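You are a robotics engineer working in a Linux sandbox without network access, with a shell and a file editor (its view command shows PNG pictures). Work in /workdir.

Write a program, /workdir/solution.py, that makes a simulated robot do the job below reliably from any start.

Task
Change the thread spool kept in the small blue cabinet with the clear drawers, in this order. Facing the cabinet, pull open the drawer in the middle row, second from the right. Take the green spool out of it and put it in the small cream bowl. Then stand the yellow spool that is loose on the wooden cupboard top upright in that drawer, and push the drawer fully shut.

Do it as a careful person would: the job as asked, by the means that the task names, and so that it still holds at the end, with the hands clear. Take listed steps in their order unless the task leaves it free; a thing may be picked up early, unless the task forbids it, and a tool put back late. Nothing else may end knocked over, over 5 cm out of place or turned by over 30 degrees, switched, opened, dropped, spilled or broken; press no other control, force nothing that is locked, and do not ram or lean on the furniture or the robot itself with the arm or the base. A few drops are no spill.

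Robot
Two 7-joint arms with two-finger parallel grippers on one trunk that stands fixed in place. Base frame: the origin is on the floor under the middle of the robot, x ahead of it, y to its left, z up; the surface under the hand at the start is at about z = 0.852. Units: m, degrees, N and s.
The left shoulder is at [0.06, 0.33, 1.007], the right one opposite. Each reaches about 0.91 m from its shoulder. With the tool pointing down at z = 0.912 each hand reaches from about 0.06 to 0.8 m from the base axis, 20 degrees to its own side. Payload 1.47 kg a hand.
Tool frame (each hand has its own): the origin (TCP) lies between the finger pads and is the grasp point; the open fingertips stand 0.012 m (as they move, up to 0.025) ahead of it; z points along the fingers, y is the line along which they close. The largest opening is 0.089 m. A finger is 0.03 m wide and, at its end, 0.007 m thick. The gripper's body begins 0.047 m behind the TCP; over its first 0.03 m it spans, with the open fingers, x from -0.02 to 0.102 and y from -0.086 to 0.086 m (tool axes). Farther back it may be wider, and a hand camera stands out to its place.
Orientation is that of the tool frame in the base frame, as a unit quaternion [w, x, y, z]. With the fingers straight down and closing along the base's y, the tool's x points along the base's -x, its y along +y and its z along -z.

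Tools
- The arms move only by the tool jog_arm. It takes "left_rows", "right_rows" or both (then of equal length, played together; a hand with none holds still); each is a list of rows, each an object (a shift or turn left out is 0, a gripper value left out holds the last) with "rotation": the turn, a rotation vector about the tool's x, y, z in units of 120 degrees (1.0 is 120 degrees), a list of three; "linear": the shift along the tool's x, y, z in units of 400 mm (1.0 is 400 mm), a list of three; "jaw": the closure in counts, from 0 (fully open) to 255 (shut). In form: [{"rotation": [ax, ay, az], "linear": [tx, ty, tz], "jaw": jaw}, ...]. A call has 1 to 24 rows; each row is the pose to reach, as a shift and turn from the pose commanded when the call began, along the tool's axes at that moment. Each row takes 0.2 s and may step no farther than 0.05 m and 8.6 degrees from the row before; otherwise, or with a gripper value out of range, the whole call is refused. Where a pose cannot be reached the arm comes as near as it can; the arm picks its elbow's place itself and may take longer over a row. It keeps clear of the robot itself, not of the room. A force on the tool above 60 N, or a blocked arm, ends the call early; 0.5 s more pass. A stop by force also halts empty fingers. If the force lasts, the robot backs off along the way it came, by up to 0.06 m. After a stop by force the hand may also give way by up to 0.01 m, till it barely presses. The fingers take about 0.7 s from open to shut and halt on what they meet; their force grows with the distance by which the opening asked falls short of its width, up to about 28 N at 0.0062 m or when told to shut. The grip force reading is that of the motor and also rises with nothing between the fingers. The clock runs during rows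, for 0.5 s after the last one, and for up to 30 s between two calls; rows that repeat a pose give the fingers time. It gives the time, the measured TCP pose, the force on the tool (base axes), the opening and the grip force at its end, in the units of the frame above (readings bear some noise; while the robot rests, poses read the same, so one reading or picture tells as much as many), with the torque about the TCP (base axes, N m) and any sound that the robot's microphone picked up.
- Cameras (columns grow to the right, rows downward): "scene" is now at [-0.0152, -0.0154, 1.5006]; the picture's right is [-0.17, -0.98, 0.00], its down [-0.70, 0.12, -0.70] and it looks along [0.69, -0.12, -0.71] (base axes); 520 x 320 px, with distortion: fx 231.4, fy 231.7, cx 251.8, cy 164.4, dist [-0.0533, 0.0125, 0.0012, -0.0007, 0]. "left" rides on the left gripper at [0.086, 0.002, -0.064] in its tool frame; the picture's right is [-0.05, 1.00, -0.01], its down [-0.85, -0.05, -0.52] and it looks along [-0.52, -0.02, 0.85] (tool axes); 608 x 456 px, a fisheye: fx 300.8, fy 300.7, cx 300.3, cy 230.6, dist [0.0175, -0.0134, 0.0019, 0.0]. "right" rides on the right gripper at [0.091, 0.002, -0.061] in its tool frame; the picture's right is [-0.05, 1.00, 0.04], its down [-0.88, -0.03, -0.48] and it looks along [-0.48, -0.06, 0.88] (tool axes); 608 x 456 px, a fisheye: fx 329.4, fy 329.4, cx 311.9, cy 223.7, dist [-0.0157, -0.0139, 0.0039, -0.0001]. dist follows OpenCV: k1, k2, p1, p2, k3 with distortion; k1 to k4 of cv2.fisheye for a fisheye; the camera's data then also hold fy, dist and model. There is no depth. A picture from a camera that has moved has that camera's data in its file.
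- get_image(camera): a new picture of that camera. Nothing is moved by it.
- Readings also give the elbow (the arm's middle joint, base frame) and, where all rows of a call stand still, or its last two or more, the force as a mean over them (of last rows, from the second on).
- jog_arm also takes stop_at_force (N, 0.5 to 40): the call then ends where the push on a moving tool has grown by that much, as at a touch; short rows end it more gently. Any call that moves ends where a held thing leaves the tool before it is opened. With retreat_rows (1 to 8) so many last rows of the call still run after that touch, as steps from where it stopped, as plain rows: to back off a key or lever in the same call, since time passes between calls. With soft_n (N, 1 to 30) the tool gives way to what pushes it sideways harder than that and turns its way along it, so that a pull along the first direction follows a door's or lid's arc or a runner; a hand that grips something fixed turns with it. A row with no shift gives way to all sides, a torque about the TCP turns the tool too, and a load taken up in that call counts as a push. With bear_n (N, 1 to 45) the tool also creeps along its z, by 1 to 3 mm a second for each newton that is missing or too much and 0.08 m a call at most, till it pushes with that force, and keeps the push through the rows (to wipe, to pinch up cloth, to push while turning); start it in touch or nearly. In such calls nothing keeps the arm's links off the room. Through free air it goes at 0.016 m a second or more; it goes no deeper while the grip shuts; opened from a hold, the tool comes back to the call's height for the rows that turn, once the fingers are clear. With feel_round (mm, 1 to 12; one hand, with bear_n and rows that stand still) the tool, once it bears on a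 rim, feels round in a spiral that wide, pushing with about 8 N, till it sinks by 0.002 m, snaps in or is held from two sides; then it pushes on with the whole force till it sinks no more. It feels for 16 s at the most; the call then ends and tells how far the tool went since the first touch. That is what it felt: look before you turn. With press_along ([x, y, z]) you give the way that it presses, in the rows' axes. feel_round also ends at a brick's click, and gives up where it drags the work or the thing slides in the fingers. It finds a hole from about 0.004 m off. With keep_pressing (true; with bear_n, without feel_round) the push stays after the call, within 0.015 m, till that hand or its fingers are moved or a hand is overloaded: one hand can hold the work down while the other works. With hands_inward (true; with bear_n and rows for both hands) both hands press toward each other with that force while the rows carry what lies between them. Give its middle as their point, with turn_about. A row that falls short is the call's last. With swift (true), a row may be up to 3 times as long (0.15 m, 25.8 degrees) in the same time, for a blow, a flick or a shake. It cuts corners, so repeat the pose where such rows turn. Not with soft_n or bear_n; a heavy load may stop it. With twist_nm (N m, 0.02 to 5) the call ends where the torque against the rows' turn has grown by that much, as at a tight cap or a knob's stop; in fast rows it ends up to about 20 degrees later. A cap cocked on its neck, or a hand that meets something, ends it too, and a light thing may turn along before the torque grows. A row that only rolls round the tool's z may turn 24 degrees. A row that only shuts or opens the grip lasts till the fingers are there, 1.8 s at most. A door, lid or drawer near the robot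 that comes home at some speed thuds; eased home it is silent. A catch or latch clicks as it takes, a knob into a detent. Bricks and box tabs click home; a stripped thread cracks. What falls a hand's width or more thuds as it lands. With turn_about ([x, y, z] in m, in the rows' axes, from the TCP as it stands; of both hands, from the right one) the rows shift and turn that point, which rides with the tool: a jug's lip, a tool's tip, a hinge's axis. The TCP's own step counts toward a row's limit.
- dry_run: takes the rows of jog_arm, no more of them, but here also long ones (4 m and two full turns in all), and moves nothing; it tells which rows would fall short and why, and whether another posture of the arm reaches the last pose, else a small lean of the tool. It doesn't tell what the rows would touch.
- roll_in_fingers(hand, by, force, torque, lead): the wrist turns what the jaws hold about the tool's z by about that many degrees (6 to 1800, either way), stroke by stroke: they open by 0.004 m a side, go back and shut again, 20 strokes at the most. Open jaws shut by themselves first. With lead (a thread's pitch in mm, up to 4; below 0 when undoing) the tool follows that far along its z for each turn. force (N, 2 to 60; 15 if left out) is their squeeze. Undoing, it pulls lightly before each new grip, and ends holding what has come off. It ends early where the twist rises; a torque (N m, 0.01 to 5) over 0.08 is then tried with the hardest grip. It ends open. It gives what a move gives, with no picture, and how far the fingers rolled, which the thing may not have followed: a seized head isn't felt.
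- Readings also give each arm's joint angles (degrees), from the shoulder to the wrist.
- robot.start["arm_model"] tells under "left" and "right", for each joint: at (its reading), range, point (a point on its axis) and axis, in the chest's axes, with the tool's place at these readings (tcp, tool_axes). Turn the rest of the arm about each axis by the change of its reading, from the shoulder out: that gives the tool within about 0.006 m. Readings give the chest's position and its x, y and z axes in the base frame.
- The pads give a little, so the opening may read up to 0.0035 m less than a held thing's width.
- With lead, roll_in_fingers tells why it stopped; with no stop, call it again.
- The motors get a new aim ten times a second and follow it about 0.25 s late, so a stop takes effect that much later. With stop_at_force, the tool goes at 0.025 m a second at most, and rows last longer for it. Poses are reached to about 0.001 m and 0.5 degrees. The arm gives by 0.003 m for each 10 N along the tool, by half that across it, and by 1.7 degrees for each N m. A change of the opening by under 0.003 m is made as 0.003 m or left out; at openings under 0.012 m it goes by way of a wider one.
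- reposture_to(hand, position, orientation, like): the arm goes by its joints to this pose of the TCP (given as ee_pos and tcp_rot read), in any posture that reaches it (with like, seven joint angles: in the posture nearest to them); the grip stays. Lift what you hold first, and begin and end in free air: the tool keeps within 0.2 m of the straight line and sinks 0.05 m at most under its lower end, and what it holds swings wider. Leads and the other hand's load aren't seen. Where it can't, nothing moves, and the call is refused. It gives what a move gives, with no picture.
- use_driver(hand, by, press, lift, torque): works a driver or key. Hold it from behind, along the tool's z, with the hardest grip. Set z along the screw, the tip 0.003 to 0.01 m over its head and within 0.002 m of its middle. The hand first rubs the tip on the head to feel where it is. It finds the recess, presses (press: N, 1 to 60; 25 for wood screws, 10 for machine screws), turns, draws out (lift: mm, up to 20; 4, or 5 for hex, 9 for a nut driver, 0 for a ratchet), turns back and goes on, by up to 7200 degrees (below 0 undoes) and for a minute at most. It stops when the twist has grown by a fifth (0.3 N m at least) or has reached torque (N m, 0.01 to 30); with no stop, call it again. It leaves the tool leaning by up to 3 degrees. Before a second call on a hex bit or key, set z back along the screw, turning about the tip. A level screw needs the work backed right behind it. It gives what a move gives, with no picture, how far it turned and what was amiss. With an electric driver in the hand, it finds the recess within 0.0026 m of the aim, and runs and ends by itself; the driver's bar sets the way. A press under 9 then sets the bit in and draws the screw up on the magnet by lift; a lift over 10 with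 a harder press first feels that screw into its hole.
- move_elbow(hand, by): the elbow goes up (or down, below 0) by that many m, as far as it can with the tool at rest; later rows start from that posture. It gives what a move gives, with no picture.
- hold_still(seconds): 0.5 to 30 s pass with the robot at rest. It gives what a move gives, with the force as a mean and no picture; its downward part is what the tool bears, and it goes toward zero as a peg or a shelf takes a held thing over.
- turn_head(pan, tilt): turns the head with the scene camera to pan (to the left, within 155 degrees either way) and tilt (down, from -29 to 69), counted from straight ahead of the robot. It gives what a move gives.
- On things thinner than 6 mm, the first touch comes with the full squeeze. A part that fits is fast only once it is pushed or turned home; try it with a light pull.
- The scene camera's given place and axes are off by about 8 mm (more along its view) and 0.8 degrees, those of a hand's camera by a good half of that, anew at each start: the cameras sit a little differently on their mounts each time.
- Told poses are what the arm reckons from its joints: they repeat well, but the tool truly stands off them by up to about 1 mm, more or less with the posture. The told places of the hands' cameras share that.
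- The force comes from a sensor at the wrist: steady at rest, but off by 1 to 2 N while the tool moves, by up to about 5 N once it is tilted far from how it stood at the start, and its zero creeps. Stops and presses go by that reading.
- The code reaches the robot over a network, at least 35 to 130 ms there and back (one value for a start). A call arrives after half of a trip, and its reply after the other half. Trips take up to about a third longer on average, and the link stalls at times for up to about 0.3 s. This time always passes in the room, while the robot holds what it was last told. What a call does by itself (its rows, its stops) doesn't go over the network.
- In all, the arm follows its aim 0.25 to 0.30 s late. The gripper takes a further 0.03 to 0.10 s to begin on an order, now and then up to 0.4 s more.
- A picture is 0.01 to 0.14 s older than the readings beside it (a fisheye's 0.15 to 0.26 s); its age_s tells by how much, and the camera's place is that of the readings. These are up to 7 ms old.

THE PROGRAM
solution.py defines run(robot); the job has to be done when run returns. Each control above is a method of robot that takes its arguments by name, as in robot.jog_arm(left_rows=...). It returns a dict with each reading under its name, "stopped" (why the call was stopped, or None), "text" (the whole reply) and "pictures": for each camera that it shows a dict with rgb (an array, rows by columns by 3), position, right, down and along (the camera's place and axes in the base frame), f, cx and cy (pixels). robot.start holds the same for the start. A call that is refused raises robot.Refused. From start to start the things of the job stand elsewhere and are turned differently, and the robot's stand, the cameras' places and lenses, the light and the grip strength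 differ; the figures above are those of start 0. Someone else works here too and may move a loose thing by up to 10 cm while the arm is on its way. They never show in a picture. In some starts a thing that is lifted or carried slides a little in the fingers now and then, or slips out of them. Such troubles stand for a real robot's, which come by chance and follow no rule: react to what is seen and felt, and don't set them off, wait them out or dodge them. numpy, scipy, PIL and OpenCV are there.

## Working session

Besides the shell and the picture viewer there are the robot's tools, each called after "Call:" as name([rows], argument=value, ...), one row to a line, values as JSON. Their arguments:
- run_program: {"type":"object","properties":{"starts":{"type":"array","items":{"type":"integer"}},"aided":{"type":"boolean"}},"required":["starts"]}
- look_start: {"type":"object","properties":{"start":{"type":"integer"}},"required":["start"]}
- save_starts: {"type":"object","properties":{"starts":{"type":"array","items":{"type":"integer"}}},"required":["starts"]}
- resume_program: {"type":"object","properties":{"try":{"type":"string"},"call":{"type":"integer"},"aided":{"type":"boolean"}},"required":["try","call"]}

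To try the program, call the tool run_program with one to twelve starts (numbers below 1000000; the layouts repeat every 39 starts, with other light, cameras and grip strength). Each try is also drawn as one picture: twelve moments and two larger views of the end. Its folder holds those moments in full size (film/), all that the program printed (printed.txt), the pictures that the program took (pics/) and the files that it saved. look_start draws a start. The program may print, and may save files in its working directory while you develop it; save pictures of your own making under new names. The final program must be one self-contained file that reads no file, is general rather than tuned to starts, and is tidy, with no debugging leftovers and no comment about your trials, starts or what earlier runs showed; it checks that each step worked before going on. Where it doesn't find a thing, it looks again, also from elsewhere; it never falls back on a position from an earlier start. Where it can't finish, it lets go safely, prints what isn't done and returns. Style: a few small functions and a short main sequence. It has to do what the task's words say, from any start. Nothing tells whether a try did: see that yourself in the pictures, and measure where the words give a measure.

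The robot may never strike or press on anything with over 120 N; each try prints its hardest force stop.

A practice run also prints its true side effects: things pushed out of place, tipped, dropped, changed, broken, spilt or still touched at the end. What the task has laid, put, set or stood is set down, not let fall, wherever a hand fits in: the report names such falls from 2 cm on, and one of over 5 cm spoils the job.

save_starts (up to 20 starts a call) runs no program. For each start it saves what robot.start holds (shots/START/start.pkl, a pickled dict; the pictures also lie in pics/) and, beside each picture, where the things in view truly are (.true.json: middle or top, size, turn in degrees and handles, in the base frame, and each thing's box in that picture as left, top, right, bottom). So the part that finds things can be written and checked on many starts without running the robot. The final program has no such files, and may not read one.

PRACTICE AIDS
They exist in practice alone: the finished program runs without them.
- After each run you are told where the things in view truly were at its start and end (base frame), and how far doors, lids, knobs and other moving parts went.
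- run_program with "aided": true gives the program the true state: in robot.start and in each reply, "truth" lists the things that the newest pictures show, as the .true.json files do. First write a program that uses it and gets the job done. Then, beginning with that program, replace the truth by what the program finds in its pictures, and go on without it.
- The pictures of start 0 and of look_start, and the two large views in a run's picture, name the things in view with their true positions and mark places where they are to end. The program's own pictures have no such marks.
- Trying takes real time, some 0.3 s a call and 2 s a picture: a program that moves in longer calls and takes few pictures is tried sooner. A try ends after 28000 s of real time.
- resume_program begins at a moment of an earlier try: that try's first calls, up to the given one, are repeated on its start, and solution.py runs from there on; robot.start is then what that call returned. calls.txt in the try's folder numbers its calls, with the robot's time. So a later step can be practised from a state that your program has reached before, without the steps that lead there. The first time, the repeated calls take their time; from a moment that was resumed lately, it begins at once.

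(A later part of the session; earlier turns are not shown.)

View /workdir/m.png

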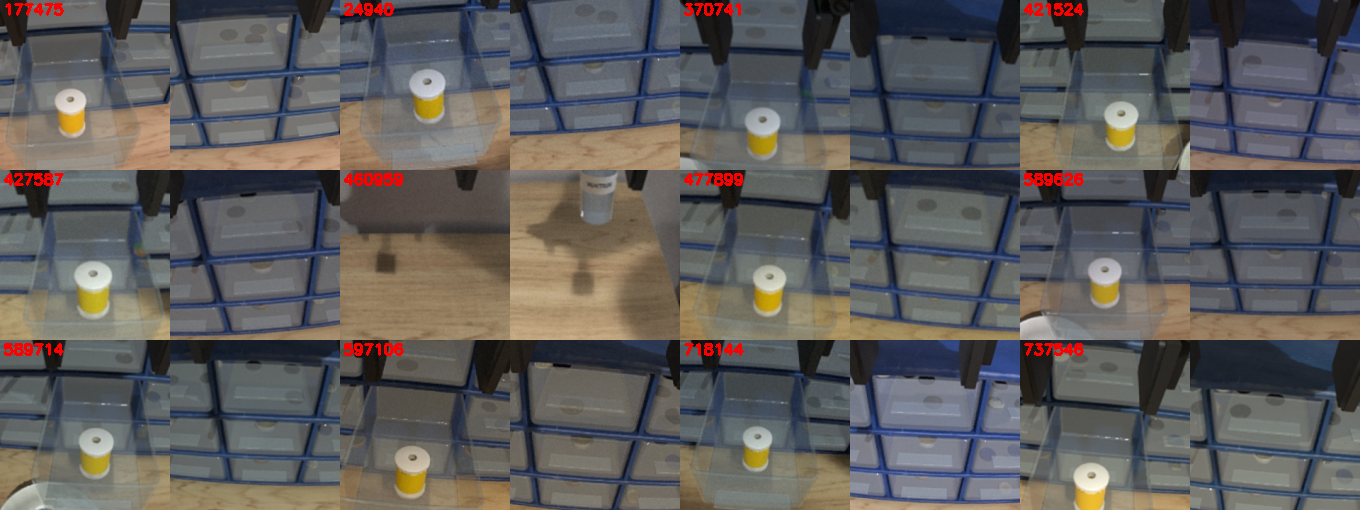

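```bash
cd /workdir && md5sum solution.py runs/055_*/solution.py runs/056_*/solution.py | cut -d' ' -f1 | sort | uniq -c && python3 -m py_compile solution.py && wc -l solution.py && grep -nE "truth|open\(|pickle|imread|imwrite" solution.py; for d in runs/055_* runs/056_*; do echo "$d: $(uniq -c $d/printed.txt | sed 's/^ *//' | tr '\n' '|' | cut -c1-330)"; done
```

```text
     25 a3b610a651190f60d3725e33cd552da4
1240 solution.py
runs/055_start11648: 1 Setback: the fingers did not get round the green spool|1 The spool is changed and the drawer is shut.|
runs/055_start162989: 1 The spool is changed and the drawer is shut.|
runs/055_start179452: 1 The spool is changed and the drawer is shut.|
runs/055_start231390: 1 Setback: the yellow spool is not seen where it was|1 The spool is changed and the drawer is shut.|
runs/055_start273750: 1 The spool is changed and the drawer is shut.|
runs/055_start516084: 1 The spool is changed and the drawer is shut.|
runs/055_start601157: 1 The spool is changed and the drawer is shut.|
runs/055_start601245: 1 Setback: the yellow spool is not seen where it was|1 The spool is changed and the drawer is shut.|
runs/055_start619166: 1 The spool is changed and the drawer is shut.|
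runs/055_start65170: 1 The spool is changed and the drawer is shut.|
runs/055_start705736: 1 The spool is changed and the drawer is shut.|
runs/055_start75649: 1 Setback: the green spool did not come along|1 The spool is changed and the drawer is shut.|
runs/056_start177475: 1 The spool is changed and the drawer is shut.|
runs/056_start24940: 1 The spool is changed and the drawer is shut.|
runs/056_start370741: 1 The spool is changed and the drawer is shut.|
runs/056_start421524: 1 Setback: the green spool did not come along|1 The spool is changed and the drawer is shut.|
runs/056_start427587: 1 The spool is changed and the drawer is shut.|
runs/056_start460959: 1 Setback: the bowl is not seen where it was|2 Setback: the yellow spool did not come along|12 Setback: the yellow spool is not to be seen|1 Not done: stand the yellow spool in the drawer; shut the drawer|
runs/056_start477899: 1 The spool is changed and the drawer is shut.|
runs/056_start589626: 1 The spool is changed and the drawer is shut.|
runs/056_start589714: 1 The spool is changed and the drawer is shut.|
runs/056_start597106: 1 Setback: stopped (left hand): the held thing left the tool; the commanded pose is now the measured one|1 The spool is changed and the drawer is shut.|
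runs/056_start718144: 1 The spool is changed and the drawer is shut.|
runs/056_start737546: 1 The spool is changed and the drawer is shut.|
```

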